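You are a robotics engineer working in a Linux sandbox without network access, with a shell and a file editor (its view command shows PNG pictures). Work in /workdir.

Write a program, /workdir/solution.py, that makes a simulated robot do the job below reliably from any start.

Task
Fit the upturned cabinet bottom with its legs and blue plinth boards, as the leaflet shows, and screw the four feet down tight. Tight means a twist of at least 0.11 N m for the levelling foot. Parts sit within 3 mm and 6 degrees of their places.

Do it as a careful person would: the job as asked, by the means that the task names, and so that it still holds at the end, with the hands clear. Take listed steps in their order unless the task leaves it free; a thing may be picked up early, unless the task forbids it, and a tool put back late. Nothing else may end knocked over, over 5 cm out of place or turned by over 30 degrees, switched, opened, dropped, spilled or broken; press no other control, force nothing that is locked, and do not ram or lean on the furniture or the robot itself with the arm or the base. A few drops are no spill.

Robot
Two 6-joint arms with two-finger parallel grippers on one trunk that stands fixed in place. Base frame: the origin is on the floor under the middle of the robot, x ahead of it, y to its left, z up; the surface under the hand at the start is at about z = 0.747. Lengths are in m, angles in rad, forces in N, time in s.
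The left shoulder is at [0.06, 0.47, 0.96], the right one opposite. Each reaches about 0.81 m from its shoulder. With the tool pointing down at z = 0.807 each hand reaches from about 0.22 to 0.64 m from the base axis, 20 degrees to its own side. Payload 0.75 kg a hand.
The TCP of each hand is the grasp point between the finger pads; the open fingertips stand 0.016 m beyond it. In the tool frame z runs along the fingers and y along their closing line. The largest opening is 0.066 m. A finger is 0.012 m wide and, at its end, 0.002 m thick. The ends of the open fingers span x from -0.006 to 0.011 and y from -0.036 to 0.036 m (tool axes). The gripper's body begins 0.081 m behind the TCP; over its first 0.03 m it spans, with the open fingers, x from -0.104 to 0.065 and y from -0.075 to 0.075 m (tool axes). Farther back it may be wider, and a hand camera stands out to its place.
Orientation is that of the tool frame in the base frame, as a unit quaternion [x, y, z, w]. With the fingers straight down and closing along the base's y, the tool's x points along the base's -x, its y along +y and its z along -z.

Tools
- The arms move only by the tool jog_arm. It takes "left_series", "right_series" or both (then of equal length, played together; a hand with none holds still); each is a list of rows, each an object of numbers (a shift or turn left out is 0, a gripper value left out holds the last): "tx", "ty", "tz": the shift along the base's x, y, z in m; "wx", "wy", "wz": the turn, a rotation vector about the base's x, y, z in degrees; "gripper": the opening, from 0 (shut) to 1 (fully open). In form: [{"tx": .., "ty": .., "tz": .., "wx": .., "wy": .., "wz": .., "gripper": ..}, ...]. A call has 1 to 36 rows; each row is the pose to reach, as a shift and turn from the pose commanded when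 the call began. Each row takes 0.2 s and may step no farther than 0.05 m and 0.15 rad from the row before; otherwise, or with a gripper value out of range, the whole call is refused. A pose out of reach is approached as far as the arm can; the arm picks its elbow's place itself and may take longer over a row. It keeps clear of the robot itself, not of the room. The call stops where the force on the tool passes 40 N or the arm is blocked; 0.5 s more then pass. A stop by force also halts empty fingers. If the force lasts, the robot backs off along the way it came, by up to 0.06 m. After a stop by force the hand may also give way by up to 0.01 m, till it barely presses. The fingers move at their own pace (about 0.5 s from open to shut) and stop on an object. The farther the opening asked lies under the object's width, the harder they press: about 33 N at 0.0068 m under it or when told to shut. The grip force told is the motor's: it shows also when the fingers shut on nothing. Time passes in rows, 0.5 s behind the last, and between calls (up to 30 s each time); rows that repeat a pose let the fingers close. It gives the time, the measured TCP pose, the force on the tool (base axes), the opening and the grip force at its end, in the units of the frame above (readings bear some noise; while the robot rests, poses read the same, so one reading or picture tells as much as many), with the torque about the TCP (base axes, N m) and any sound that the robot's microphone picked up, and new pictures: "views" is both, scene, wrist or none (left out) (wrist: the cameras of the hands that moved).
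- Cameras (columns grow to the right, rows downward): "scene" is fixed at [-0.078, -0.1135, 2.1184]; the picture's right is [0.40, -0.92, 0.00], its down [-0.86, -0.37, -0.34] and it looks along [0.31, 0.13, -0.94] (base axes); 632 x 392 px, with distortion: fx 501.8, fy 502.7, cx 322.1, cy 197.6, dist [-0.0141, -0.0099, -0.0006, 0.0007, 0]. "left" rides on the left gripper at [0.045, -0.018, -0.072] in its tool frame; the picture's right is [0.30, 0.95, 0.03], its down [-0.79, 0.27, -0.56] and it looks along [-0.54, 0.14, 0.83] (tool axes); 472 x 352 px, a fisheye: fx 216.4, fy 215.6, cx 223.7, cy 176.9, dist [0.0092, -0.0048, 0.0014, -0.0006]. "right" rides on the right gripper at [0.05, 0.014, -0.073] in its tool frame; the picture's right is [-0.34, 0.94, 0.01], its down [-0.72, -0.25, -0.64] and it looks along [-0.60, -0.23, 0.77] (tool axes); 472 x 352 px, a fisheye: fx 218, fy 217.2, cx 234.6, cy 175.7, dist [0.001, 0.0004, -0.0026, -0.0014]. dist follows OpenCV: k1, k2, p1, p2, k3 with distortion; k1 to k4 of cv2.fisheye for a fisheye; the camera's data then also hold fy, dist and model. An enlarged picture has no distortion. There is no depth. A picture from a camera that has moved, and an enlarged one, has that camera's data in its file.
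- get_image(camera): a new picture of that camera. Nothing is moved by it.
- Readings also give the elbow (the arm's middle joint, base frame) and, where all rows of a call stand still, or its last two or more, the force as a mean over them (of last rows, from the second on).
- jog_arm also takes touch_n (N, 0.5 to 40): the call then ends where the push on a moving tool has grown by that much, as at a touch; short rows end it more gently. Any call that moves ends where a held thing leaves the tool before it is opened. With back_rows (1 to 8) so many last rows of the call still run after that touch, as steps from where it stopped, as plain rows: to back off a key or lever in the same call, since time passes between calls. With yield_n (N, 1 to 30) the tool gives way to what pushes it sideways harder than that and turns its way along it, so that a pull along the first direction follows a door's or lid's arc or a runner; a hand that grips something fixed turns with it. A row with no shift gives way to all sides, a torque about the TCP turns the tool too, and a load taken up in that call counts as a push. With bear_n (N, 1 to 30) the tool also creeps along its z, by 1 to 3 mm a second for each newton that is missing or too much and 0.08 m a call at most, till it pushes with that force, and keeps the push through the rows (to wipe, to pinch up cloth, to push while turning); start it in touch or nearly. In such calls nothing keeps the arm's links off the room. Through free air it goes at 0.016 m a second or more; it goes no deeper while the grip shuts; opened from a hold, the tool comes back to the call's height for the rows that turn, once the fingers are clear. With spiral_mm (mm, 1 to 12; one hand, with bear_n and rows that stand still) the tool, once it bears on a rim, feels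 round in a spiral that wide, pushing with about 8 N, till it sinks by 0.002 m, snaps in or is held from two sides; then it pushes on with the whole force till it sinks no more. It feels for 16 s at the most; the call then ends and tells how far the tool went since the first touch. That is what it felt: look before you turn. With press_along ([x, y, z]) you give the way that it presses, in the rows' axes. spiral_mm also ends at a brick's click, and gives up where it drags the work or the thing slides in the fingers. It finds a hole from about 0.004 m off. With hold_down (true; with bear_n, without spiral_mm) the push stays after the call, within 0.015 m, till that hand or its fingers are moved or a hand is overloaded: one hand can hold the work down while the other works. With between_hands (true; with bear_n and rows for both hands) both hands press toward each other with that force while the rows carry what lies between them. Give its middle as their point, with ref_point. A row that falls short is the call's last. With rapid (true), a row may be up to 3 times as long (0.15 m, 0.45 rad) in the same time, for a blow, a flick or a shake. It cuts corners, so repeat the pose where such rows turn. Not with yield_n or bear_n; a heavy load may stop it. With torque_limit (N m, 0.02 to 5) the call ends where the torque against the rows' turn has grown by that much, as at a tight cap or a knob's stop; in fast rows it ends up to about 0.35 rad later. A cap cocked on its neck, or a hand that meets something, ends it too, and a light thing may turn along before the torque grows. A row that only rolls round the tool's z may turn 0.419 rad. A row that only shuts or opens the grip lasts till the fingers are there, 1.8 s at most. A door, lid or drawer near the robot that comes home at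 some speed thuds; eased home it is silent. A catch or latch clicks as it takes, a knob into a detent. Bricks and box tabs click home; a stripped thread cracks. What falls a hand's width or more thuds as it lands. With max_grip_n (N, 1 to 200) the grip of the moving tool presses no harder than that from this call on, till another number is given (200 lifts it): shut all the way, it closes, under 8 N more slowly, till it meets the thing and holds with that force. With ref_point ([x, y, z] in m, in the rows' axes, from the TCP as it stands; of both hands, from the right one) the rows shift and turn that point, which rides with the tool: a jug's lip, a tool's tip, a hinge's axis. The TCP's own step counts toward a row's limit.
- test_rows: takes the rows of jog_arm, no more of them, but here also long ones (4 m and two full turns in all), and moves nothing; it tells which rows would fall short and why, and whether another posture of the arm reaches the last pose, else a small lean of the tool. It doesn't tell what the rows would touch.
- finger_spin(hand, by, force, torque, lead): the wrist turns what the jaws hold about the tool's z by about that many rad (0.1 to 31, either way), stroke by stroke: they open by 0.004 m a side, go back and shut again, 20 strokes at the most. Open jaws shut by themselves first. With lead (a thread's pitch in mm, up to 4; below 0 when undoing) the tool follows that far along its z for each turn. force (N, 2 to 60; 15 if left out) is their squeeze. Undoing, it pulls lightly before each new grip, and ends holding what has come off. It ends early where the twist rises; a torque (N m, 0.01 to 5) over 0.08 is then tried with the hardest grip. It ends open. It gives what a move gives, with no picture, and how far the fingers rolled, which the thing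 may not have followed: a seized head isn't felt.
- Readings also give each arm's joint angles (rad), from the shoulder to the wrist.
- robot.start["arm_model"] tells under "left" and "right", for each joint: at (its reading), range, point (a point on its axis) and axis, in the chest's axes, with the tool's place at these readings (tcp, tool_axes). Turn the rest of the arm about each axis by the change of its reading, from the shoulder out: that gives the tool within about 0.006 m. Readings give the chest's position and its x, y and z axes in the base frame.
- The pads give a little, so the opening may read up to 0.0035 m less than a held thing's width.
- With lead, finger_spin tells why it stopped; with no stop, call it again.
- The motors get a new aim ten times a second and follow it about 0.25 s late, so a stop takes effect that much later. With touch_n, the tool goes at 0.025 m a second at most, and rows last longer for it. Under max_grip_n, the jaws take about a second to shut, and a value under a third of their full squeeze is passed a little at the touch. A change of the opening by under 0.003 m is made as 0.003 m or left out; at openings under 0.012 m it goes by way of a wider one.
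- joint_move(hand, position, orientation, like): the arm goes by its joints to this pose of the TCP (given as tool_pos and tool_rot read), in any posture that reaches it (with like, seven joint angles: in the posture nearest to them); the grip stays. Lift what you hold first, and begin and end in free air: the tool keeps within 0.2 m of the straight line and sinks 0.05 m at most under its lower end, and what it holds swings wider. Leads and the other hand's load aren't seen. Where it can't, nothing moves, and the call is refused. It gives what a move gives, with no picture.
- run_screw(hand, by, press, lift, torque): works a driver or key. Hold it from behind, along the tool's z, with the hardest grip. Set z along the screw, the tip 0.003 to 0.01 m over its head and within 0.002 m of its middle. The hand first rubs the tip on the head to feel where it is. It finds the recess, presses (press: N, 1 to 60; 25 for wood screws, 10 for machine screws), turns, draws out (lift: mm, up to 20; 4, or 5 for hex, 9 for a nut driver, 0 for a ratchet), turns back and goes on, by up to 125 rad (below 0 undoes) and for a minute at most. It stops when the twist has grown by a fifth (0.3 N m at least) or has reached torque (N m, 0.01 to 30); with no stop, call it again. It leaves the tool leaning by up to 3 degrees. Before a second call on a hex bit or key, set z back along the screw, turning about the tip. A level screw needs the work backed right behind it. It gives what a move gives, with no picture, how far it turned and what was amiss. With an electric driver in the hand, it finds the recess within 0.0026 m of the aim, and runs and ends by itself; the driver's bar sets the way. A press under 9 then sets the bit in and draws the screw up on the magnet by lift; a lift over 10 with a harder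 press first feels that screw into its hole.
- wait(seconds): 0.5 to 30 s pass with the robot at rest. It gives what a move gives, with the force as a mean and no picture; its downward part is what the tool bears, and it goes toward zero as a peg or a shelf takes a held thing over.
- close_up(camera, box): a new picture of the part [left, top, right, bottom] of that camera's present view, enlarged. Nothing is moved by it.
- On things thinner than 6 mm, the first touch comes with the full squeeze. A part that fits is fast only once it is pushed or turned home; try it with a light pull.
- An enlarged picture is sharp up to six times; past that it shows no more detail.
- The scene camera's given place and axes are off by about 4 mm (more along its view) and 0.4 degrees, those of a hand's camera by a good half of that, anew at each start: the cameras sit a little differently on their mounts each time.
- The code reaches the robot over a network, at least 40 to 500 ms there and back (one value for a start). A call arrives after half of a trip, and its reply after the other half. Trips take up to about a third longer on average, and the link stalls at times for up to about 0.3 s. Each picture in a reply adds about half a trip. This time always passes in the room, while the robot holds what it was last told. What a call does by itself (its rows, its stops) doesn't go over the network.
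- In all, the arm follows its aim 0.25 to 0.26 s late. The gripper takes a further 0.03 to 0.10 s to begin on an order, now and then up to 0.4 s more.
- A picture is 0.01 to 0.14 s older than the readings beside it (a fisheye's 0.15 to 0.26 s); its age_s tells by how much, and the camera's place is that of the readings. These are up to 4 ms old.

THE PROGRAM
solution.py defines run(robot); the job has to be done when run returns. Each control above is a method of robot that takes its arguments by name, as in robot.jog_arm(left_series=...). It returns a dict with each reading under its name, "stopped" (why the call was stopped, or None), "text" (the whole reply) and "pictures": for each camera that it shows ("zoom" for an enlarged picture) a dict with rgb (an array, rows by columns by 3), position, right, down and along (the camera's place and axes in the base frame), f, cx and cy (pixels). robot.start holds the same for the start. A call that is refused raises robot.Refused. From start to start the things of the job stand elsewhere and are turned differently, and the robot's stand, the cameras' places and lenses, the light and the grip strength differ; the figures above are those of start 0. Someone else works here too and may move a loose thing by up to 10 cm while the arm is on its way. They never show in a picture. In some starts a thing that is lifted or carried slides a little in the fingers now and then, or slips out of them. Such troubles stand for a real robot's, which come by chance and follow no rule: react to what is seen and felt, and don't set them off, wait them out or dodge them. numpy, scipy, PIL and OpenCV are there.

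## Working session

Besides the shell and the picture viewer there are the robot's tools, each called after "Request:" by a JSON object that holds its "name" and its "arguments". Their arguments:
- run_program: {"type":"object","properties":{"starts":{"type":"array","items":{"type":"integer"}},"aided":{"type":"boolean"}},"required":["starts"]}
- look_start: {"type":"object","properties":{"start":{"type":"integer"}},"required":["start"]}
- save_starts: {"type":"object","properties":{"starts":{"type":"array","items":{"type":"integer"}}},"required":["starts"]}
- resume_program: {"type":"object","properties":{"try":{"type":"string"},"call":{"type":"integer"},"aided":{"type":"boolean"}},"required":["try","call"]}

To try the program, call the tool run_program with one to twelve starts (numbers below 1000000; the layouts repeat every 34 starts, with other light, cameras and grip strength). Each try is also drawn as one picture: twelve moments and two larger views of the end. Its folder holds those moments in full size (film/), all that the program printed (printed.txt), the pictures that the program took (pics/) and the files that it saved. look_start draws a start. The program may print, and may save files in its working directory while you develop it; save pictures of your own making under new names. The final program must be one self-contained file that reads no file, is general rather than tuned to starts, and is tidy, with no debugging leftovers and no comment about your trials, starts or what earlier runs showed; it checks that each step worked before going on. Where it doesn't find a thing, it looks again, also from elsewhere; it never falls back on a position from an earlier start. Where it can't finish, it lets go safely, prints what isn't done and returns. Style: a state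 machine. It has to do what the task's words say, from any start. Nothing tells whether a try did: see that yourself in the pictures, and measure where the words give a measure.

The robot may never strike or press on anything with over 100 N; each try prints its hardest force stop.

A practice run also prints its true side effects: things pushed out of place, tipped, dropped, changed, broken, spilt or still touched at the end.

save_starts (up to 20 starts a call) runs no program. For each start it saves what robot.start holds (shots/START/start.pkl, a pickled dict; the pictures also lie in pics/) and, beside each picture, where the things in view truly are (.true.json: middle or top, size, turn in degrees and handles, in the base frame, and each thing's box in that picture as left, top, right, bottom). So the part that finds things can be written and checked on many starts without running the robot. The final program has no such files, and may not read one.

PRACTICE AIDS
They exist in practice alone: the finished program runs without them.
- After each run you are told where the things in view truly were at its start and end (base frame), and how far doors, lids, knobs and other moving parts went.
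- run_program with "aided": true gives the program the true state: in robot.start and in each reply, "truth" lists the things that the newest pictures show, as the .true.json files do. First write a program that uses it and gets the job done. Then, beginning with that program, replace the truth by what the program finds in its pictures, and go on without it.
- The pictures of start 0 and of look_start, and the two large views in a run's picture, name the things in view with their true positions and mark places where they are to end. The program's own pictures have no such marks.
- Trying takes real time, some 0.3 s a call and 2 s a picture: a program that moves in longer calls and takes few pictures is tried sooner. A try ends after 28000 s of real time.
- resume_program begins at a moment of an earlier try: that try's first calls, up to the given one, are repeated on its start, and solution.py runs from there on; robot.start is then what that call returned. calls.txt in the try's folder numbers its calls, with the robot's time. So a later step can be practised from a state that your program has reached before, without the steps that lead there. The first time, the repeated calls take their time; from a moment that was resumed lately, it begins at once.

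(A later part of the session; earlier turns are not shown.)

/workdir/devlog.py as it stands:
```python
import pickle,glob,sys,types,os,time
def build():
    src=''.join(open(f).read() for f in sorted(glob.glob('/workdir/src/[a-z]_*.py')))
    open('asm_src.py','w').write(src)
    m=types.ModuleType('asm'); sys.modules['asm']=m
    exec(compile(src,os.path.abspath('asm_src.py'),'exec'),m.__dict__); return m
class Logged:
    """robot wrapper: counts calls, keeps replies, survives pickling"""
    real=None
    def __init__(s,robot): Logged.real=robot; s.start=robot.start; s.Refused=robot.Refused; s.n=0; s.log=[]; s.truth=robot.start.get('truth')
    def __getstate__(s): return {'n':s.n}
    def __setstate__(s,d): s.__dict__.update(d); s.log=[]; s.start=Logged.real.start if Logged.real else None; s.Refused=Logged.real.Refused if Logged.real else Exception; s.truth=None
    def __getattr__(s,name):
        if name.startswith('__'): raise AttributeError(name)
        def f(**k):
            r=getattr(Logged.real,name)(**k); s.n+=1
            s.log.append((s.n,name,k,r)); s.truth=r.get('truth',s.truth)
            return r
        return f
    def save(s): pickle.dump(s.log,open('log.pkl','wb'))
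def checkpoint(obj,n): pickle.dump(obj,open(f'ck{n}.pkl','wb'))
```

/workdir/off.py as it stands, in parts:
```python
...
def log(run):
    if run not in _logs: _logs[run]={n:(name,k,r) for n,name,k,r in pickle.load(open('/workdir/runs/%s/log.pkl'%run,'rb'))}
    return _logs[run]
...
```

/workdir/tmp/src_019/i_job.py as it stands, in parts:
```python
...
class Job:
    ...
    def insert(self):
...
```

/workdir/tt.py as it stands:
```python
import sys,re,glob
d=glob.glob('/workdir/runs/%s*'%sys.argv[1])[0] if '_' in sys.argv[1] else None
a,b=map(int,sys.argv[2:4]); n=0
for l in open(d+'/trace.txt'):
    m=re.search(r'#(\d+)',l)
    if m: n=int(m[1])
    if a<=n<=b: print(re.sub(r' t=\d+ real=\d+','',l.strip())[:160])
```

View /workdir/tmp/m.png

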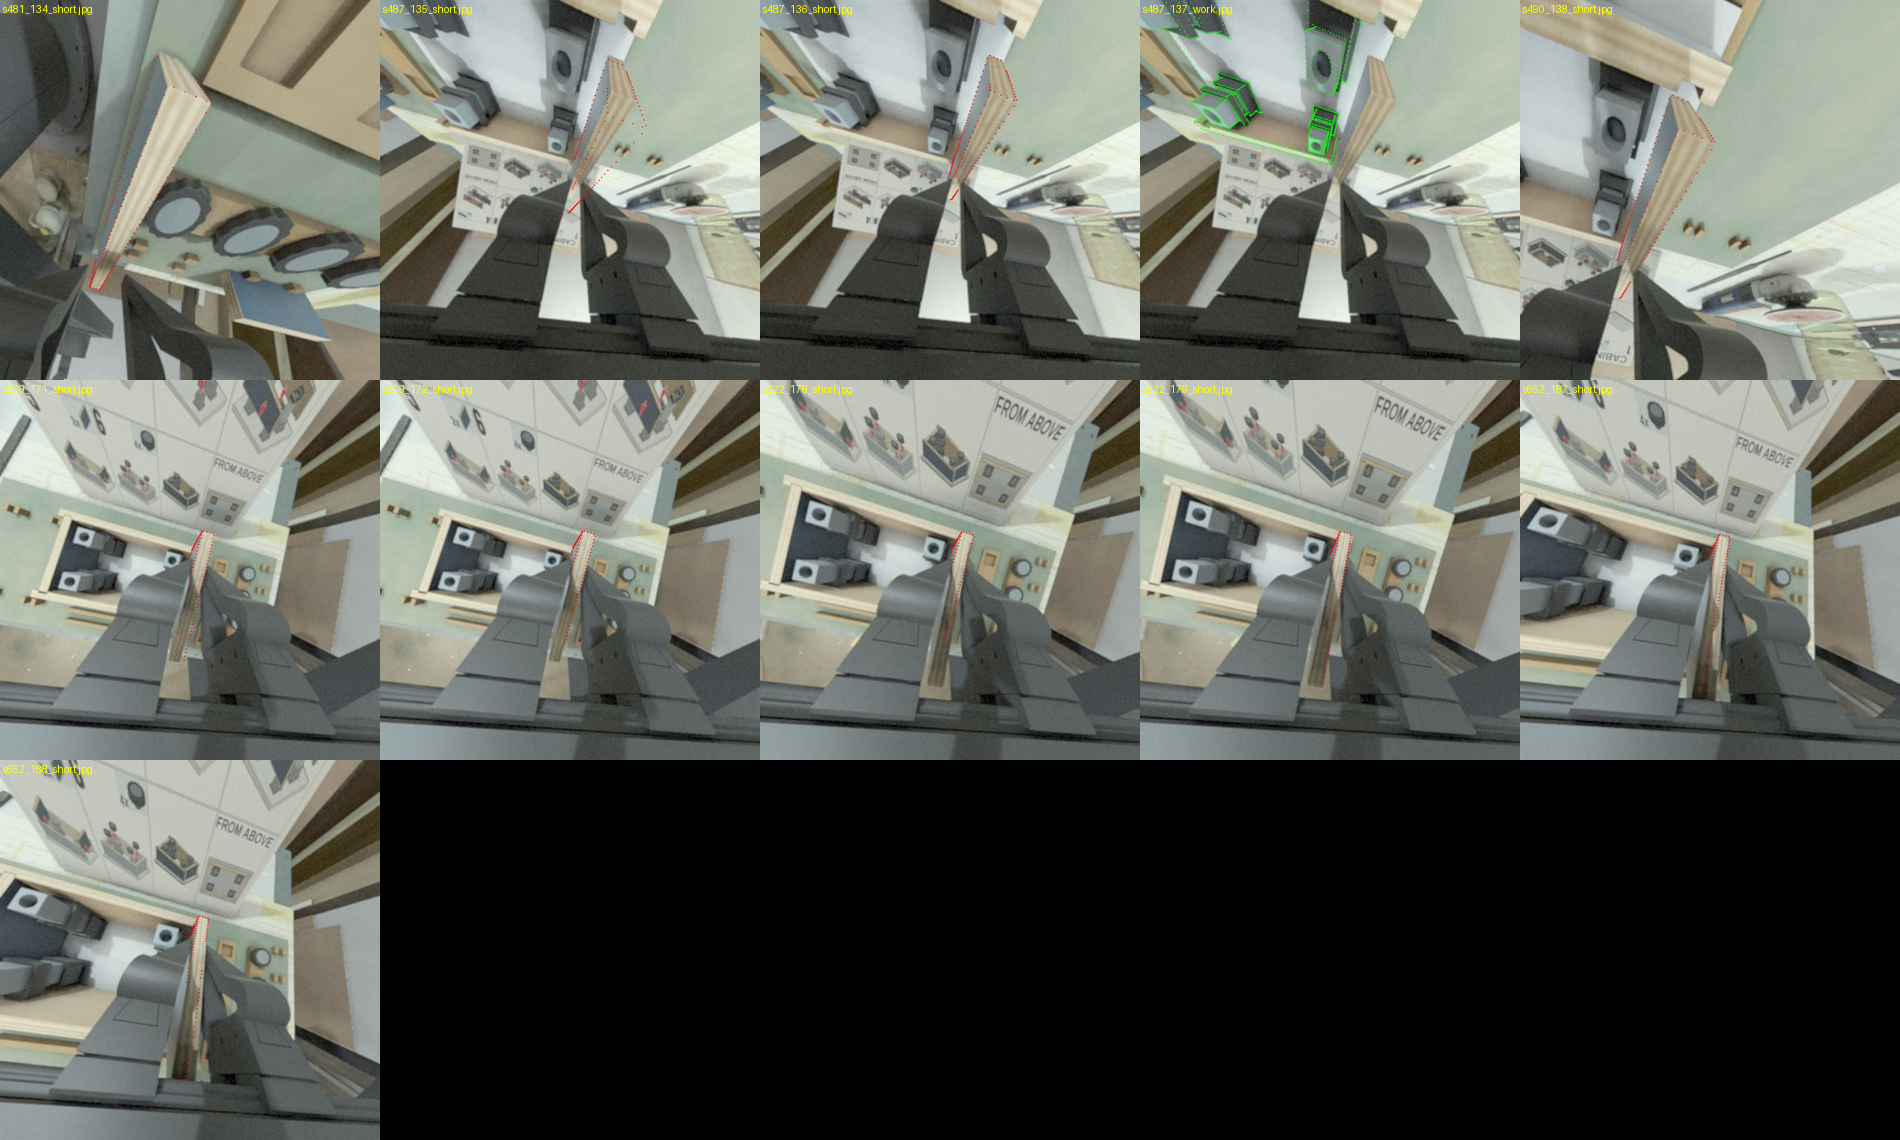

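```bash
cd /workdir && cat > tmp/q24.py <<'E'
import sys; sys.path.insert(0,'/workdir')
from off import *
run=sys.argv[1]; L=log(run); last=None
for n in range(int(sys.argv[2]),int(sys.argv[3])+1):
    name,k,r=L[n]
    if name=='get_image':
        s=' | '.join('%s %s y%d t%d'%(KIND[t['name']][:2],','.join('%d'%round(c*1e3) for c in t['centre']),t['yaw'],t['tilt']) for t in r['truth'] if KIND.get(t['name']) in sys.argv[4].split(','))
        print(n,s)
E
python tmp/q24.py 034_start35 484 730 short,long; python tt.py 034_start35 678 730 | grep -v "see work"| cut -c1-110
```

```text
486 lo 544,91,802 y-120 t0 | sh 651,159,872 y-30 t1 | lo 626,43,802 y60 t1 | sh 468,-256,787 y150 t0
489 lo 544,91,802 y-120 t0 | sh 639,160,876 y-30 t4 | lo 625,43,802 y60 t1 | sh 468,-256,787 y150 t0
502 lo 543,90,802 y-120 t0 | sh 640,163,869 y-30 t1 | lo 625,43,802 y60 t0 | sh 468,-256,787 y150 t0
507 lo 543,90,802 y-120 t0 | sh 640,161,891 y-30 t1 | lo 625,43,802 y60 t0 | sh 468,-256,787 y150 t0
519 lo 543,90,802 y-120 t0 | sh 636,165,865 y-30 t7 | lo 625,43,802 y60 t0 | sh 468,-256,787 y150 t0
524 lo 543,90,802 y-120 t0 | sh 638,164,876 y-30 t0 | lo 625,43,802 y60 t0 | sh 468,-256,787 y150 t0
536 lo 543,90,802 y-120 t1 | sh 637,164,861 y-30 t1 | lo 625,43,802 y60 t0 | sh 468,-256,787 y150 t0
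557 lo 543,91,802 y-119 t1 | sh 639,163,802 y-30 t0 | lo 625,43,802 y60 t1 | sh 468,-256,787 y150 t0
560 lo 543,91,802 y-119 t1 | sh 639,163,802 y-30 t0 | lo 625,43,802 y60 t1 | sh 468,-256,787 y150 t0
573 lo 543,91,802 y-119 t0 | sh 640,163,802 y-30 t0 | lo 625,43,802 y60 t1 | sh 468,-256,787 y150 t0
587 lo 543,91,802 y-119 t0 | sh 640,163,802 y-30 t0 | lo 625,43,802 y60 t1 | sh 351,11,801 y-120 t1
608 lo 543,91,802 y-119 t0 | sh 640,163,802 y-30 t0 | lo 625,43,802 y60 t1 | sh 530,-29,885 y-30 t8
611 lo 543,91,802 y-119 t0 | sh 640,163,802 y-30 t0 | lo 625,43,802 y60 t1 | sh 521,-25,877 y-29 t5
621 lo 543,91,802 y-120 t0 | sh 641,163,802 y-30 t0 | lo 625,43,802 y60 t1 | sh 518,-21,859 y-28 t16
626 lo 543,91,802 y-120 t0 | sh 641,163,802 y-30 t0 | lo 625,43,802 y60 t1 | sh 530,-33,885 y-31 t4
641 lo 544,90,802 y-120 t0 | sh 640,163,802 y-30 t0 | lo 625,43,802 y60 t0 | sh 527,-30,867 y-31 t4
651 lo 539,93,805 y-120 t8 | sh 640,163,802 y-30 t0 | lo 625,43,802 y60 t0 | sh 524,-27,846 y-31 t22
656 lo 544,90,802 y-120 t0 | sh 640,163,802 y-30 t0 | lo 625,43,802 y60 t0 | sh 528,-27,893 y-31 t14
670 lo 543,91,802 y-120 t1 | sh 640,163,802 y-30 t0 | lo 625,44,802 y60 t0 | sh 528,-28,863 y-30 t1
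677 lo 544,91,802 y-121 t0 | sh 640,163,802 y-30 t0 | lo 625,44,802 y60 t0 | sh 529,-29,843 y-30 t1
685 lo 544,91,802 y-121 t0 | sh 640,164,802 y-30 t0 | lo 626,45,802 y60 t0 | sh 528,-28,823 y-30 t1
690 lo 544,91,802 y-121 t0 | sh 641,164,802 y-30 t0 | lo 626,45,802 y60 t0 | sh 529,-28,823 y-30 t1
697 lo 420,56,790 y-116 t90 | sh 641,164,802 y-30 t0 | lo 626,45,802 y60 t0 | sh 345,-5,813 y-121 t3
705 lo 420,57,790 y-115 t90 | sh 641,164,802 y-30 t0 | lo 626,45,802 y60 t0 | sh 343,-1,809 y-120 t2
710 lo 423,55,790 y-115 t90 | sh 641,164,802 y-30 t0 | lo 626,45,802 y60 t0 | sh 344,-3,809 y-120 t3
715 lo 426,51,790 y-115 t90 | sh 641,164,802 y-30 t0 | lo 626,45,802 y60 t0 | sh 344,0,812 y-120 t1
720 lo 428,48,790 y-115 t90 | sh 641,164,802 y-30 t0 | lo 626,45,802 y60 t0 | sh 344,-3,812 y-120 t1
725 lo 428,47,790 y-116 t90 | sh 641,164,802 y-30 t0 | lo 626,45,802 y60 t0 | sh 344,-3,813 y-120 t1
730 lo 428,47,790 y-116 t90 | sh 641,164,802 y-30 t0 | lo 626,45,802 y60 t0 | sh 344,-2,812 y-120 t1
see short 0.75 89 [-0.0 0.0 -0.1 0.2 0.3 -0.1] #678
press 8 to 0.0 [0.5 0.3 20.2 -0.1 -0.4 0.2] F [-2.7 1.7 9.0] load 8.4 #684
see short 0.69 88 [0.0 -0.0 0.1 0.0 0.1 -0.1] #686
press 14 to 0.0 [-0.7 -0.5 20.9 -0.2 -0.4 -0.2] F [-2.0 1.3 13.8] load 14.8 #689
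see short 0.71 91 [0.1 -0.0 0.2 0.1 0.3 -0.0] #691
BACK_OUT #691
ENTER #693
STOW #693
CARRY #693
see short 0.78 86 [-1.1 -2.4 -2.4 -2.4 1.5 -0.8] #698
SET_DOWN #698
hover 6.0 [-5.1 -1.5 19.2 -0.9 1.0 -0.1] F [-8.0 4.8 11.2] #700
press 2 to -8.0 [-2.6 2.1 17.2 0.1 0.2 -0.0] F [-6.7 3.0 3.1] load 3.1 #702
STOW #702
CARRY #702
see short 0.78 86 [0.1 0.6 0.4 0.8 -0.6 0.2] #706
SET_DOWN #706
hover 6.0 [-3.4 -4.4 20.9 -0.4 0.6 0.1] F [-11.8 9.5 17.7] #707
press 2 to -8.0 [-3.4 -4.4 20.9 -0.4 0.6 0.1] F [-11.8 9.5 17.7] load 3.1 #707
STOW #707
CARRY #707
see short 0.75 86 [-0.3 -0.0 0.4 1.6 -1.1 0.3] #711
SET_DOWN #711
hover 6.0 [-2.5 -6.9 26.5 -0.7 0.9 0.6] F [-12.8 12.0 23.8] #712
press 2 to -8.0 [-2.5 -6.9 26.5 -0.7 0.9 0.6] F [-12.8 12.0 23.8] load 3.1 #712
STOW #712
CARRY #712
see short 0.78 89 [-0.0 -0.1 0.1 -0.0 0.0 0.0] #716
SET_DOWN #716
hover 6.0 [-2.3 -6.9 26.1 -0.8 0.9 0.5] F [-14.1 14.0 24.6] #717
press 2 to -8.0 [-2.3 -6.9 26.1 -0.8 0.9 0.5] F [-14.1 14.0 24.6] load 3.1 #717
STOW #717
CARRY #717
see short 0.76 89 [-0.0 0.0 0.1 -0.0 0.0 -0.0] #721
SET_DOWN #721
hover 6.0 [-2.4 -4.5 26.4 0.2 0.7 0.3] F [-16.2 13.9 28.5] #722
press 2 to -8.0 [-2.4 -4.5 26.4 0.2 0.7 0.3] F [-16.2 13.9 28.5] load 3.1 #722
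STOW #722
CARRY #722
see short 0.77 89 [-0.0 -0.1 0.1 -0.0 0.0 0.0] #726
SET_DOWN #726
hover 6.0 [-2.5 -4.2 26.1 0.1 0.7 0.5] F [-15.3 13.7 25.9] #727
press 2 to -8.0 [-2.5 -4.2 26.1 0.1 0.7 0.5] F [-15.3 13.7 25.9] load 3.1 #727
STOW #727
CARRY #727
```

```bash
cd /workdir && ls && wc -l src/*.py && cat dev.py && cat solution.py
```

```text
__pycache__
camlib.py
dev.py
devarm.py
devlib.py
devlog.py
dv.py
ex.py
lg.py
off.py
pics
runs
sh.py
shots
sm.py
solution.py
src
start0
tmp
tr.py
tt.py
   165 src/a_geom.py
   200 src/b_shapes.py
   243 src/c_vision.py
   150 src/d_kin.py
   260 src/e_arm.py
   197 src/f_plan.py
   244 src/g_find.py
   141 src/h_kit.py
   640 src/i_job.py
  2240 total
import sys; sys.path.insert(0,'/workdir')
import devlog,pickle,time,traceback
asm=devlog.build(); globals().update({k:v for k,v in asm.__dict__.items() if not k.startswith('__')})
from PIL import Image
np.set_printoptions(precision=2,suppress=True,linewidth=200)
exec(open('/workdir/dv.py').read().split('np.set_printoptions')[1].split('\n',1)[1])
U=np.array([1e3]*3+[57.3]*3)
def _slim(v):
    d=dict(v.__dict__); d.pop('maps',None); d.pop('tone',None); d.pop('paints',None); return d
def _fat(v,d):
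    v.__dict__.update(d); v.tone=cv2.GaussianBlur(v.rgb.astype(np.float32),(0,0),0.7)
View.__getstate__=_slim; View.__setstate__=_fat
# ---- tracing
LOG=[]
def say(*a):
    LOG.append(' '.join(str(x) for x in a)); open('trace.txt','a').write(LOG[-1]+'\n')
def f1(v): return '['+' '.join('%.1f'%x for x in v)+']'
class G: j=None; R=None; k=0; snaps=True
_search=asm.search
def search_(shape,T,views,spread,others=Solids(),*a,**k):
    f=_search(shape,T,views,spread,others,*a,**k); j=G.j
    if j is None: return f
    name=next((n for n,s in j.kit.shapes.items() if s is shape),'work'); piv=at(T,shape.middle) if name!='work' else j.arm.T[:3,3]
    say('     see',name,'%.2f'%f.score,f.count,f1(gap(T,f.T,piv)*U),'#%d'%G.R.n); G.k+=1
    if G.snaps and name!='panel': Image.fromarray(overlay(views[-1],[(shape,f.T,(0,255,0) if name=='work' else (255,0,0))],z=2,others=others)).save('s%03d_%d_%s.jpg'%(G.R.n,G.k,name),quality=80)
    return f
asm.search=search_
def wrap_(cls,name,show):
    f=getattr(cls,name)
    def g(self,*a,**k):
        r=f(self,*a,**k)
        if G.j is not None: show(self,r,*a,**k)
        return r
    g.__name__=name; setattr(cls,name,g)
def extra(r): return ' | '.join(l for l in r['text'].split('\n') if not l.startswith(('left_','right_','chest','truth','clock','stops so far')) and 'joints allow' not in l)[:250]
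def _jog(a,r,*x,**k):
    if r['stopped'] or extra(r): say('     !! #%d'%G.R.n,extra(r)[:150])
wrap_(Arm,'jog',_jog)
wrap_(Arm,'grip',lambda a,r,w,**k:say('    grip %.1f -> %.1f'%(w*1e3,a.width*1e3),'F',f1(a.force),f1(gap(G.j.part.T@G.j.move.grasp,a.T)*U) if w==0 and a.held is None else ''))
def _off(j,goal): return f1(np.kron(np.eye(2),j.kit.P[:3,:3].T)@j.offset(goal)*U)
wrap_(Job,'hover',lambda j,r,goal,h,tries=0:say('    hover %.1f'%(h*1e3),_off(j,goal),'F',f1(j.arm.force),'#%d'%G.R.n))
wrap_(Job,'sight_opening',lambda j,r,v:say('    opening',f1(np.kron(np.eye(2),j.kit.P[:3,:3].T)@gap(j.move.goal,r[0],at(j.move.goal,j.leads.mean(0)))*U),'pinch %.1f'%(r[1]*1e3)))
wrap_(Job,'ease_in',lambda j,r,goal,end,room:say('    eased',end,'%.1f'%(room*1e3),_off(j,goal),'F',f1(j.arm.force)))
wrap_(Job,'press',lambda j,r,goal,force,step,stop=0:say('    press %.0f to %.1f'%(force,stop*1e3),_off(j,goal),'F',f1(j.arm.force),'load %.1f #%d'%(j.arm.load,G.R.n)))
wrap_(Arm,'wind',lambda a,r,poses,*x,**k:say('    wind %d rows, turned before %.0f'%(len(poses),G.j.slot.turned/DEG),'left',f1(gap(poses[-1],a.T)*U),'F',f1(a.force),'M',r[a.side+'_torque'],'w%.1f'%(a.width*1e3),'h %.1f'%(G.j.offset(G.j.move.goal)[2]*1e3)))
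wrap_(Arm,'_absorb',lambda a,r,reply:a.posture[3]<0.25 and say('     !! elbow %.2f'%a.posture[3]))
wrap_(Arm,'gauge',lambda a,r:say('    gauge',a.side,r,f1(gap(a.told_mount,a.calibration.mount)*U)))
wrap_(Job,'centre',lambda j,r:say('    centred',_off(j,j.move.goal),'F',f1(j.arm.force)))
def _find(s,r,w):
    tr=[t for t in (G.R.truth or []) if t['name'] in KIND]; o=[]
    for p in r:
        c=s.kit.middle(p); o.append('%s %.1f (%d,%d,%d) t%.0f'%(p.kind,p.evidence,*(c*1e3),np.arccos(min(1,p.T[2,2]))/DEG))
    say('    found',{k:v for k,v in w.items() if v},'; '.join(o))
wrap_(Scout,'find',_find)
def true_offsets(j,truth):
    if not truth: return ''
    kit=j.kit; got={}
    for t in truth:
        kind=KIND.get(t['name'])
        if not kind: continue
        c=np.array(t['centre']); mid=lambda s:at(kit.homes(s)[0],kit.shapes[kind].middle)
        s=min((s for s in kit.slots if s.kind==kind),key=lambda s:norm(mid(s)-c))
        if norm(mid(s)-c)<0.04: got[s]=(at(inv(kit.P),mid(s)),at(inv(kit.P),c),t['tilt'])
    ref=[v for s,v in got.items() if s.kind=='socket']
    if len(ref)<3: return 'few sockets'
    a=np.array([v[0] for v in ref]); b=np.array([v[1] for v in ref]); A=(a-a.mean(0))@[1,1j,0]; B=(b-b.mean(0))@[1,1j,0]; w=(B*A.conj()).sum()/(abs(A)**2).sum()
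    o=[]
    for s in kit.slots:
        if s in got and s.kind not in('socket','leg'):
            m,c,t=got[s]; d=((c-b.mean(0))@[1,1j,0])/w-(m-a.mean(0))@[1,1j,0]
            o.append('%s%s(%.1f,%.1f,%.1f)%s'%(''.join(x[0] for x in s.name.split()[:-1]),s.name.split()[-1][0].upper(),d.real*1e3,d.imag*1e3,((c-b.mean(0))-(m-a.mean(0)))[2]*1e3,'t%d'%t if t else ''))
    return ' '.join(o)
def drive(robot,ck=None,until=None,patch=None,cap=4200,stall=700):
    t0=time.time()
    if ck:
        devlog.Logged.real=robot; R,j,name=pickle.load(open('/workdir/runs/'+ck,'rb')); state=getattr(j,name,None)
    else:
        R=devlog.Logged(robot); j=Job(R); state=j.gauge
    for a in j.arms.values(): a.__dict__.setdefault('first_posture',[0.9,0.3,0.,1.2,0.,1.7,0.]); a.__dict__.setdefault('posture',list(a.first_posture))
    j.__dict__.setdefault('hunts',0); G.j,G.R=j,R; counts={}; mark=(-1,0)
    if patch: state=patch(j) or state
    try:
        while state:
            name=state.__name__; counts[name]=counts.get(name,0)+1
            if name in('choose','enter','inspect','review'): pickle.dump((R,j,name),open('ck%d.pkl'%R.n,'wb'))
            info=''
            if name=='approach':
                m=j.move; lean=lambda T:np.arccos(min(1,-(T@m.grasp)[2,2]))/DEG
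                info='%s %s cost %.1f final %s lean %.0f/%.0f at %s'%(j.slot.name,m.arm.side,m.cost,m.final,lean(j.part.T),lean(m.goal),f1(j.kit.middle(j.part)*1e3))
            say('%s #%d t=%.0f real=%.0f'%(name.upper(),R.n,j.arm.clock,time.time()-t0),info)
            if until and until(j,name): break
            nd=sum(s.done for s in j.kit.slots)
            if nd!=mark[0]: mark=(nd,time.time())
            if time.time()-t0>cap or time.time()-mark[1]>stall*(1+(nd>11)): print('DEV ABORT',name,R.n); break
            state=state()
            if name=='review' or (name=='verify' and j.slot.kind=='foot'): say('    TRUE',true_offsets(j,R.truth))
            if name=='verify': say('    misfit',f1(j.kit.misfit(j.slot,j.part.T)*U),j.slot.done)
    except Exception: traceback.print_exc(file=sys.stdout)
    print(sum(s.done for s in j.kit.slots),'done; reviews',j.reviews,'real %.0f'%(time.time()-t0),true_offsets(j,R.truth) if j.reviews else '')
    R.save(); return j
def oldpatch(j):
    old=j.kit; kit=j.kit=Kit(); kit.settle(old.P,old.k); kit.loose=old.loose
    for a,b in zip(kit.slots,old.slots):
        a.done=b.done
        if b is j.slot: j.slot=a
    for a in j.arms.values():
        a.told_mount=a.calibration.mount; a.aim=a.chain.angles(a.reading)
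    j.arm.jog(np.zeros((1,6)))
    return j.enter

def watch(robot,kinds=('leg','long','short','foot','socket')):
    """after each jog: note true changes of the fitted parts"""
    last={}
    def show(a,r,*x,**k):
        tr=robot.get_image(camera=a.side).get('truth') or []; j=G.j; o=[]
        for t in tr:
            kind=KIND.get(t['name'])
            if kind not in kinds: continue
            c=np.array(t['centre']); s=min((s for s in j.kit.slots if s.kind==kind),key=lambda s:norm((at(j.kit.homes(s)[0],j.kit.shapes[kind].middle)-c)[:2]))
            if norm((at(j.kit.homes(s)[0],j.kit.shapes[kind].middle)-c))>0.03: continue
            nm=''.join(w[0] for w in s.name.split()[:-1])+kind[:2].upper()
            v=(*np.rint(c*1e3).astype(int),int(t['yaw']%90) if kind!='foot' else 0,t['tilt'])
            if last.get(nm)!=v: o.append('%s %d,%d,%d y%d t%d'%(nm,*v))
            last[nm]=v
        if o: say('      TRUE #%d'%G.R.n,'; '.join(o))
    wrap_(Arm,'jog',show)

_bs=asm.bore_shows
def bs_(kit,T,views,others):
    v=_bs(kit,T,views,others)
    if G.j is not None and v and T[2,2]<.9: say('     bore %.2f'%v)
    return v
asm.bore_shows=bs_
def odd(robot,kinds=('socket','leg','long','foot'),**kw):
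    """only handles the most awkward part, up to its entering"""
    S={}
    def until(j,name):
        kit=j.kit
        if name=='choose' and not S:
            tr=[t for t in robot.get_image(camera='scene')['truth'] if KIND.get(t['name']) in kinds]
            t=max(tr,key=lambda t:(t['tilt']>12)*(1000-100*kinds.index(KIND[t['name']]))+(KIND[t['name']]==kinds[0])*t['centre'][0]+t['tilt']/100); S['k']=KIND[t['name']]; c=np.array(t['centre'])
            print('odd',S['k'],t['tilt'],f1(c*1e3))
            order=['socket','leg','long','short','foot']
            for p in [p for p in kit.loose if p.kind==S['k'] and norm(kit.middle(p)-c)>0.04]:
                kit.slots.remove([s for s in kit.slots if s.kind==S['k']][0]); kit.shapes['x']=kit.shapes[p.kind]; p.kind='x'
            kit.slots.sort(key=lambda s:s.kind!=S['k'])
            miss=Kit.missing
            def m2(self):
                l=self.loose; self.loose=[p for p in l if p.kind!='x']; r=miss(self); self.loose=l; return r
            Kit.missing=m2
            so=Kit.slot_of; Kit.slot_of=lambda self,p:(p.kind=='x') or so(self,p)
            if S['k'] in('leg','long','foot','socket'):
                while sum(s.kind==S['k'] for s in kit.slots)>1: kit.slots.remove([s for s in kit.slots if s.kind==S['k']][0])
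        if name=='enter':
            print('held',[(t['name'],t['tilt']) for t in G.R.truth if norm(np.array(t['centre'])-at(j.arm.carried,j.shape.middle))<0.03]); return True
    return drive(robot,until=until,**kw)
import sys; sys.path.insert(0,'/workdir')
from dev import *
def run(robot):
    drive(robot,cap=5400,stall=1000)
```

```bash
cd /workdir && cat src/e_arm.py
```

```text
# ---------------------------------------------------------------- one arm with its gripper and camera

FULL_OPEN = 0.066
STRAIGHT_ELBOW = 0.2
DOWN = np.diag([-1.0, 1.0, -1.0])
DEAD_BAND = np.array([4.5, 11.5, 7.0, 2.3, 1.0, 6.0]) * 1e-3

# The ends of a finger's straight edges in millimetres, in the tool's frame with y counted from the pad.
FINGER_EDGES = np.array([[(-1.53, 0, 15.01), (-27.18, 7.01, -56.71)], [(-1.5, 0, 15.62), (8.0, 0, 15.74)],
                         [(8.55, 1.75, 15.41), (17.24, 20.81, -28.21)], [(1.08, 2.12, -5.17), (-17.66, 7.17, -57.69)],
                         [(2.76, 2.22, -5.39), (10.69, 6.05, -44.87)], [(-16.0, 7.07, -56.01), (3.0, 7.21, -56.02)]])


def finger_wires(width):
    rows = []
    for side in (-1, 1):
        for a, b in (FINGER_EDGES * MM + width / 2 * Y) * [1, side, 1]:
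            points = a + np.outer(spaced(0.08, 0.92, min(0.14, 2.5 * MM / norm(b - a))), b - a)
            rows.append(rows_of(points, unit(b - a), -side * Y, -side * Y, 0))
    return Shape(edges=np.vstack(rows), faces=rows_of([(0.05, 0, -0.07)], Z, ANY))


def finger_section(z):
    """Lowest x, highest x and thickness of a finger at this place along the tool."""
    d = 16 * MM - z
    return -2 * MM - 0.35 * d, 9.5 * MM + 0.23 * d, min(2.2 * MM + 0.43 * d, 30 * MM)


def finger_solids(width):
    solids = Solids()
    ends = np.array([16, 10, 3, -5, -15, -27, -42, -60]) * MM
    for z1, z0 in zip(ends, ends[1:]):
        x0, x1, thick = finger_section(z0)
        for side in (-1, 1):
            solids += Solids.box((x0, side * (width / 2 + (16 * MM - z1) / 11), z0),
                                 (x1, side * (width / 2 + thick), z1 + MM))
    for side in (-1, 1):
        solids += Solids.box((-15 * MM, side * (width / 2 + 2 * MM), -81 * MM), (15 * MM, side * 75 * MM, -57 * MM))
    return solids


class Arm:
    """Moves one hand to poses given in the world that the cameras see."""

    def __init__(self, robot, side):
        self.robot, self.side, self.other = robot, side, None
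        start = robot.start
        self.chain = Chain(start['arm_model'][side], np.array(start['chest position']))
        self.play, self.held = np.zeros(6), None
        self.reading = self._read(start)
        self.told_mount = inv(self.reading) @ View(start['pictures'][side]).T
        self.calibration = Calibration(self.chain, self.told_mount)
        self._absorb(start)
        self._anchor()
        self.first_posture = self.posture
        self.lens = self._view(start['pictures'][side])

    def _read(self, reply):
        return pose(Rotation.from_quat(reply[self.side + '_tool_rot']).as_matrix(), reply[self.side + '_tool_pos'])

    def _absorb(self, reply):
        before, self.reading = self.reading, self._read(reply)
        self.calibration.moved(self.chain.angles(self.reading) - self.chain.angles(before))
        self.clock, self.width = reply['clock'], reply[self.side + '_gripper_width']
        self.force = np.array(reply[self.side + '_force'])
        self.posture = [float(angle) for angle in reply[self.side + '_joint angles']]

    @property
    def T(self):
        return self.calibration.tool(self.reading)

    @property
    def camera(self):
        return self.calibration.camera(self.reading)

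    def slack(self, T):
        return self.chain.slack(self.calibration.reading_for(T))

    def _command(self, q, play):
        return self.chain.tool(q + play - self.chain.sag(q))

    def _anchor(self):
        """Takes the place where the arm has come to rest as the one that it was sent to."""
        self.command, self.load = self._command(self.chain.angles(self.reading), self.play), 0.0

    def jog(self, steps, width=None, **options):
        """Plays rows given as steps from the present command, and keeps track of that command."""
        rows = [dict(zip(('tx', 'ty', 'tz', 'wx', 'wy', 'wz'), map(float, np.r_[s[:3], s[3:] / DEG]))) for s in steps]
        if width is not None:
            rows[0]['gripper'] = float(np.clip(width / FULL_OPEN, 0, 1))
        reply = self.robot.jog_arm(**{self.side + '_series': rows}, **options)
        self._absorb(reply)
        self.command = nudge(self.command, np.asarray(steps[-1], float))
        if reply['stopped']:
            self.other._absorb(reply)
            for arm in (self, self.other):
                arm.play = arm.play / 2
                arm._anchor()
        return reply

    def follow(self, joints, width=None, free=True, **options):
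        """Moves through these joint readings, making up for the joints' friction and sag."""
        plays = [self.play]
        for change in np.diff(np.r_[[self.chain.angles(self.reading)], joints], axis=0):
            plays.append(np.clip(plays[-1] + 8 * change, -DEAD_BAND, DEAD_BAND))
        path = [self.command]
        for command in self._command(joints, np.array(plays[1:])):
            last, step = path[-1], gap(path[-1], command)
            n = int(np.ceil(max(norm(step[:3]) / 0.048, norm(step[3:]) / 0.145, 0.1)))
            path += [nudge(last, step * i / n) for i in range(1, n + 1)]
        for i in range(1, len(path), 36):
            reply = self.jog(gap(self.command, np.array(path[i:i + 36])), width, **options)
            if reply['stopped']:
                return reply
        self.play = plays[-1]
        if free and abs(self.force[2]) < 9:
            error = gap(self.chain.tool(joints[-1]), self.reading)
            self.command = nudge(self.command, (0.7 if norm(error[:3]) < 4 * MM else 0.9) * error)
        return reply

    def joints(self, T, spare=4.5 * MM):
        return self.chain.angles(self.calibration.reading_for(T), spare)

    def unlock(self):
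        """Brings an elbow or wrist that has passed its straight position back to the posture of the start."""
        if self.posture[3] < STRAIGHT_ELBOW + 0.02 or abs(self.posture[4]) > 2.3 or self.posture[5] < 0:
            T = self.chain.tool(self.chain.angles(shift(0.04 * Z) @ self.reading, 0.025))
            self._absorb(self.robot.joint_move(
                hand=self.side, position=T[:3, 3].tolist(), like=self.first_posture[:6] + [0.0],
                orientation=Rotation.from_matrix(T[:3, :3]).as_quat().tolist()))
            self._anchor()

    def straight(self, T, pace, start=None):
        """The joint readings along a straight line to a pose, at so much a row."""
        here = self.T if start is None else start
        step = gap(here, T)
        n = int(np.ceil(max(norm(step[:3]) / pace, norm(step[3:]) / min(0.12, 8 * pace), 0.1)))
        return self.joints(nudge(here, np.outer(np.arange(1, n + 1) / n, step)))

    def swing(self, T, riders, level, width=None):
        """Goes to a pose by the joints, keeping these points of the tool over a level on the way."""
        def raised(poses):
            return shift(np.maximum(level - apply(poses, riders)[..., 2].min(-1), 0)[..., None] * Z) @ poses
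        self.unlock()
        here = self.T
        a, b = self.joints(raised(here)), self.joints(raised(T))
        n = int(abs(b - a) @ [17, 17, 12, 6, 6, 7] / 1.3) + 1
        across = self.calibration.tool(self.chain.tool(a + np.outer(np.arange(1, n + 1) / n, b - a)))
        return self.follow(np.r_[self.straight(raised(here), 0.02), self.joints(raised(across), 0.012),
                                 self.straight(T, 0.02, raised(T))], width)

    def vantage(self, target, distance, yaw):
        """A pose from which the camera has the target in the part of its picture that the fingers leave free."""
        mount = self.calibration.mount
        outward = rot(heading(target - self.chain.shoulder) * Z) @ -Y
        R = rot(np.outer(np.arange(0, 61, 5) * DEG, outward)) @ rot(yaw * Z) @ DOWN
        poses = pose(R, target - R @ at(mount, distance * unit(np.array([0, -0.33, 1]))))
        return poses[np.minimum(self.slack(poses), 0.015).argmax()]

    def line(self, T, pace=0.02, width=None, **options):
        return self.follow(self.straight(T, pace), width, **options)

    def poise(self, T, way=-Z, point=(0, 0, 0), within=1.5 * MM, tries=3):
        """Comes to a pose with every joint already turning as it will along the way beyond."""
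        q = self.joints(T)
        onward = self.joints(shift(5 * MM * way) @ T) - q
        run_up = onward + np.where(onward < -2e-4, -1, 1) * (0.4 * DEAD_BAND + 0.003)
        for _ in range(tries):
            lead_in = self.straight(self.chain.tool(q - run_up) @ inv(self.chain.tool(q)) @ T, 0.015)[:-1]
            if self.follow(np.r_[lead_in, q - np.outer([1, 1, 0.6, 0.3, 0, 0], run_up)])['stopped']:
                break
            error = gap(self.T, T, at(self.T, point))
            if norm(np.cross(error[:3], way)) < within and abs(error[:3] @ way) < 3 * MM and norm(error[3:]) < 0.7 * DEG:
                break
            if self.force @ way < -12:
                break

    def descend(self, T, way):
        """Goes along the way to a pose, with a second go if it ends off it; tells whether it got there."""
        for _ in range(2):
            stopped = self.line(T, 0.008, free=False)['stopped']
            short = gap(self.T, T)[:3] @ way
            if stopped or (short > 3 * MM and self.force @ way < -9):
                return False
            self._anchor()
            if abs(short) < 2.5 * MM:
                break
        return short < 5 * MM

    def push(self, T, point, force, step):
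        """Goes down toward a pose, pressing harder where it is held up, up to this force.

        Each joint is led by what the force bends it, so that nothing is shoved sideways."""
        levers = self.chain.levers(T, point) @ -Z
        bend = levers * self.chain.SOFTNESS
        stiffness = 1 / (levers @ bend)
        left = (at(self.T, point) - at(T, point))[2]
        for _ in range(40):
            if self.load >= force or left < 0:
                break
            stride = min(step, (force - self.load) / stiffness + MM, left + MM)
            q = self.joints(shift((left - stride / 2) * Z) @ T) + bend * (self.load + stiffness * stride / 2)
            if self.follow(np.array([q, q]), free=False)['stopped']:
                break
            before, left = left, (at(self.T, point) - at(T, point))[2]
            self.load = max(0.0, self.load + stiffness * (stride - before + left))

    def wind(self, poses, point, force, **options):
        """Goes through these poses while bearing down on a point of the tool with this force."""
        bend = np.array([self.chain.levers(T, point) @ -Z for T in poses]) * self.chain.SOFTNESS
        return self.follow(self.joints(poses) + force * bend, free=False, **options)

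    def relax(self):
        """Stops pressing, and stays where it is."""
        self.play, self.load = np.zeros(6), 0.0
        step = gap(self.command, self._command(self.chain.angles(self.reading), self.play))
        self.jog(np.outer([0.33, 0.67, 1], step))

    def grip(self, width, **options):
        return self.jog(np.zeros((2, 6)), width, **options)

    @property
    def carried(self):
        """The pose of the part in the hand; held is that pose as the camera sees it."""
        return self.camera @ self.held

    def tool_for(self, T):
        return T @ inv(self.held) @ inv(self.calibration.bracket())

    def _view(self, picture):
        view = View(picture)
        view.arm = self
        view.reading = self.reading = view.T @ inv(self.told_mount)
        view.shade(finger_solids(self.width).moved(inv(self.calibration.bracket())))
        view.T = self.camera
        return view

    def look(self):
        self.lens = self._view(self.robot.get_image(camera=self.side)['pictures'][self.side])
        return self.lens

    def gauge(self):
        """Measures by the fingers how the camera truly sits on the hand; tells whether it saw them."""
        view = self.look()
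        view.T, view.riders = self.told_mount, Solids()
        fit = search(finger_wires(self.width), pose(), [view], covariance(2.7 * MM, 0.005), tries=8000)
        if fit.score > 0.72:
            self.calibration.remount(inv(fit.T) @ self.told_mount)
        return fit.score > 0.72

    def zoom(self, points, margin=12):
        """An enlarged picture that holds these points."""
        self.lens.T = self.camera
        uv = np.clip(self.lens.project(points), 0, self.lens.size)
        half = np.clip((uv.max(0) - uv.min(0)).max() / 2 + margin, 60, 172)
        middle = np.clip((uv.max(0) + uv.min(0)) / 2, half, self.lens.size - half)
        box = [int(c) for c in np.r_[middle - half, middle + half]]
        return self._view(self.robot.close_up(camera=self.side, box=box)['pictures']['zoom'])
```

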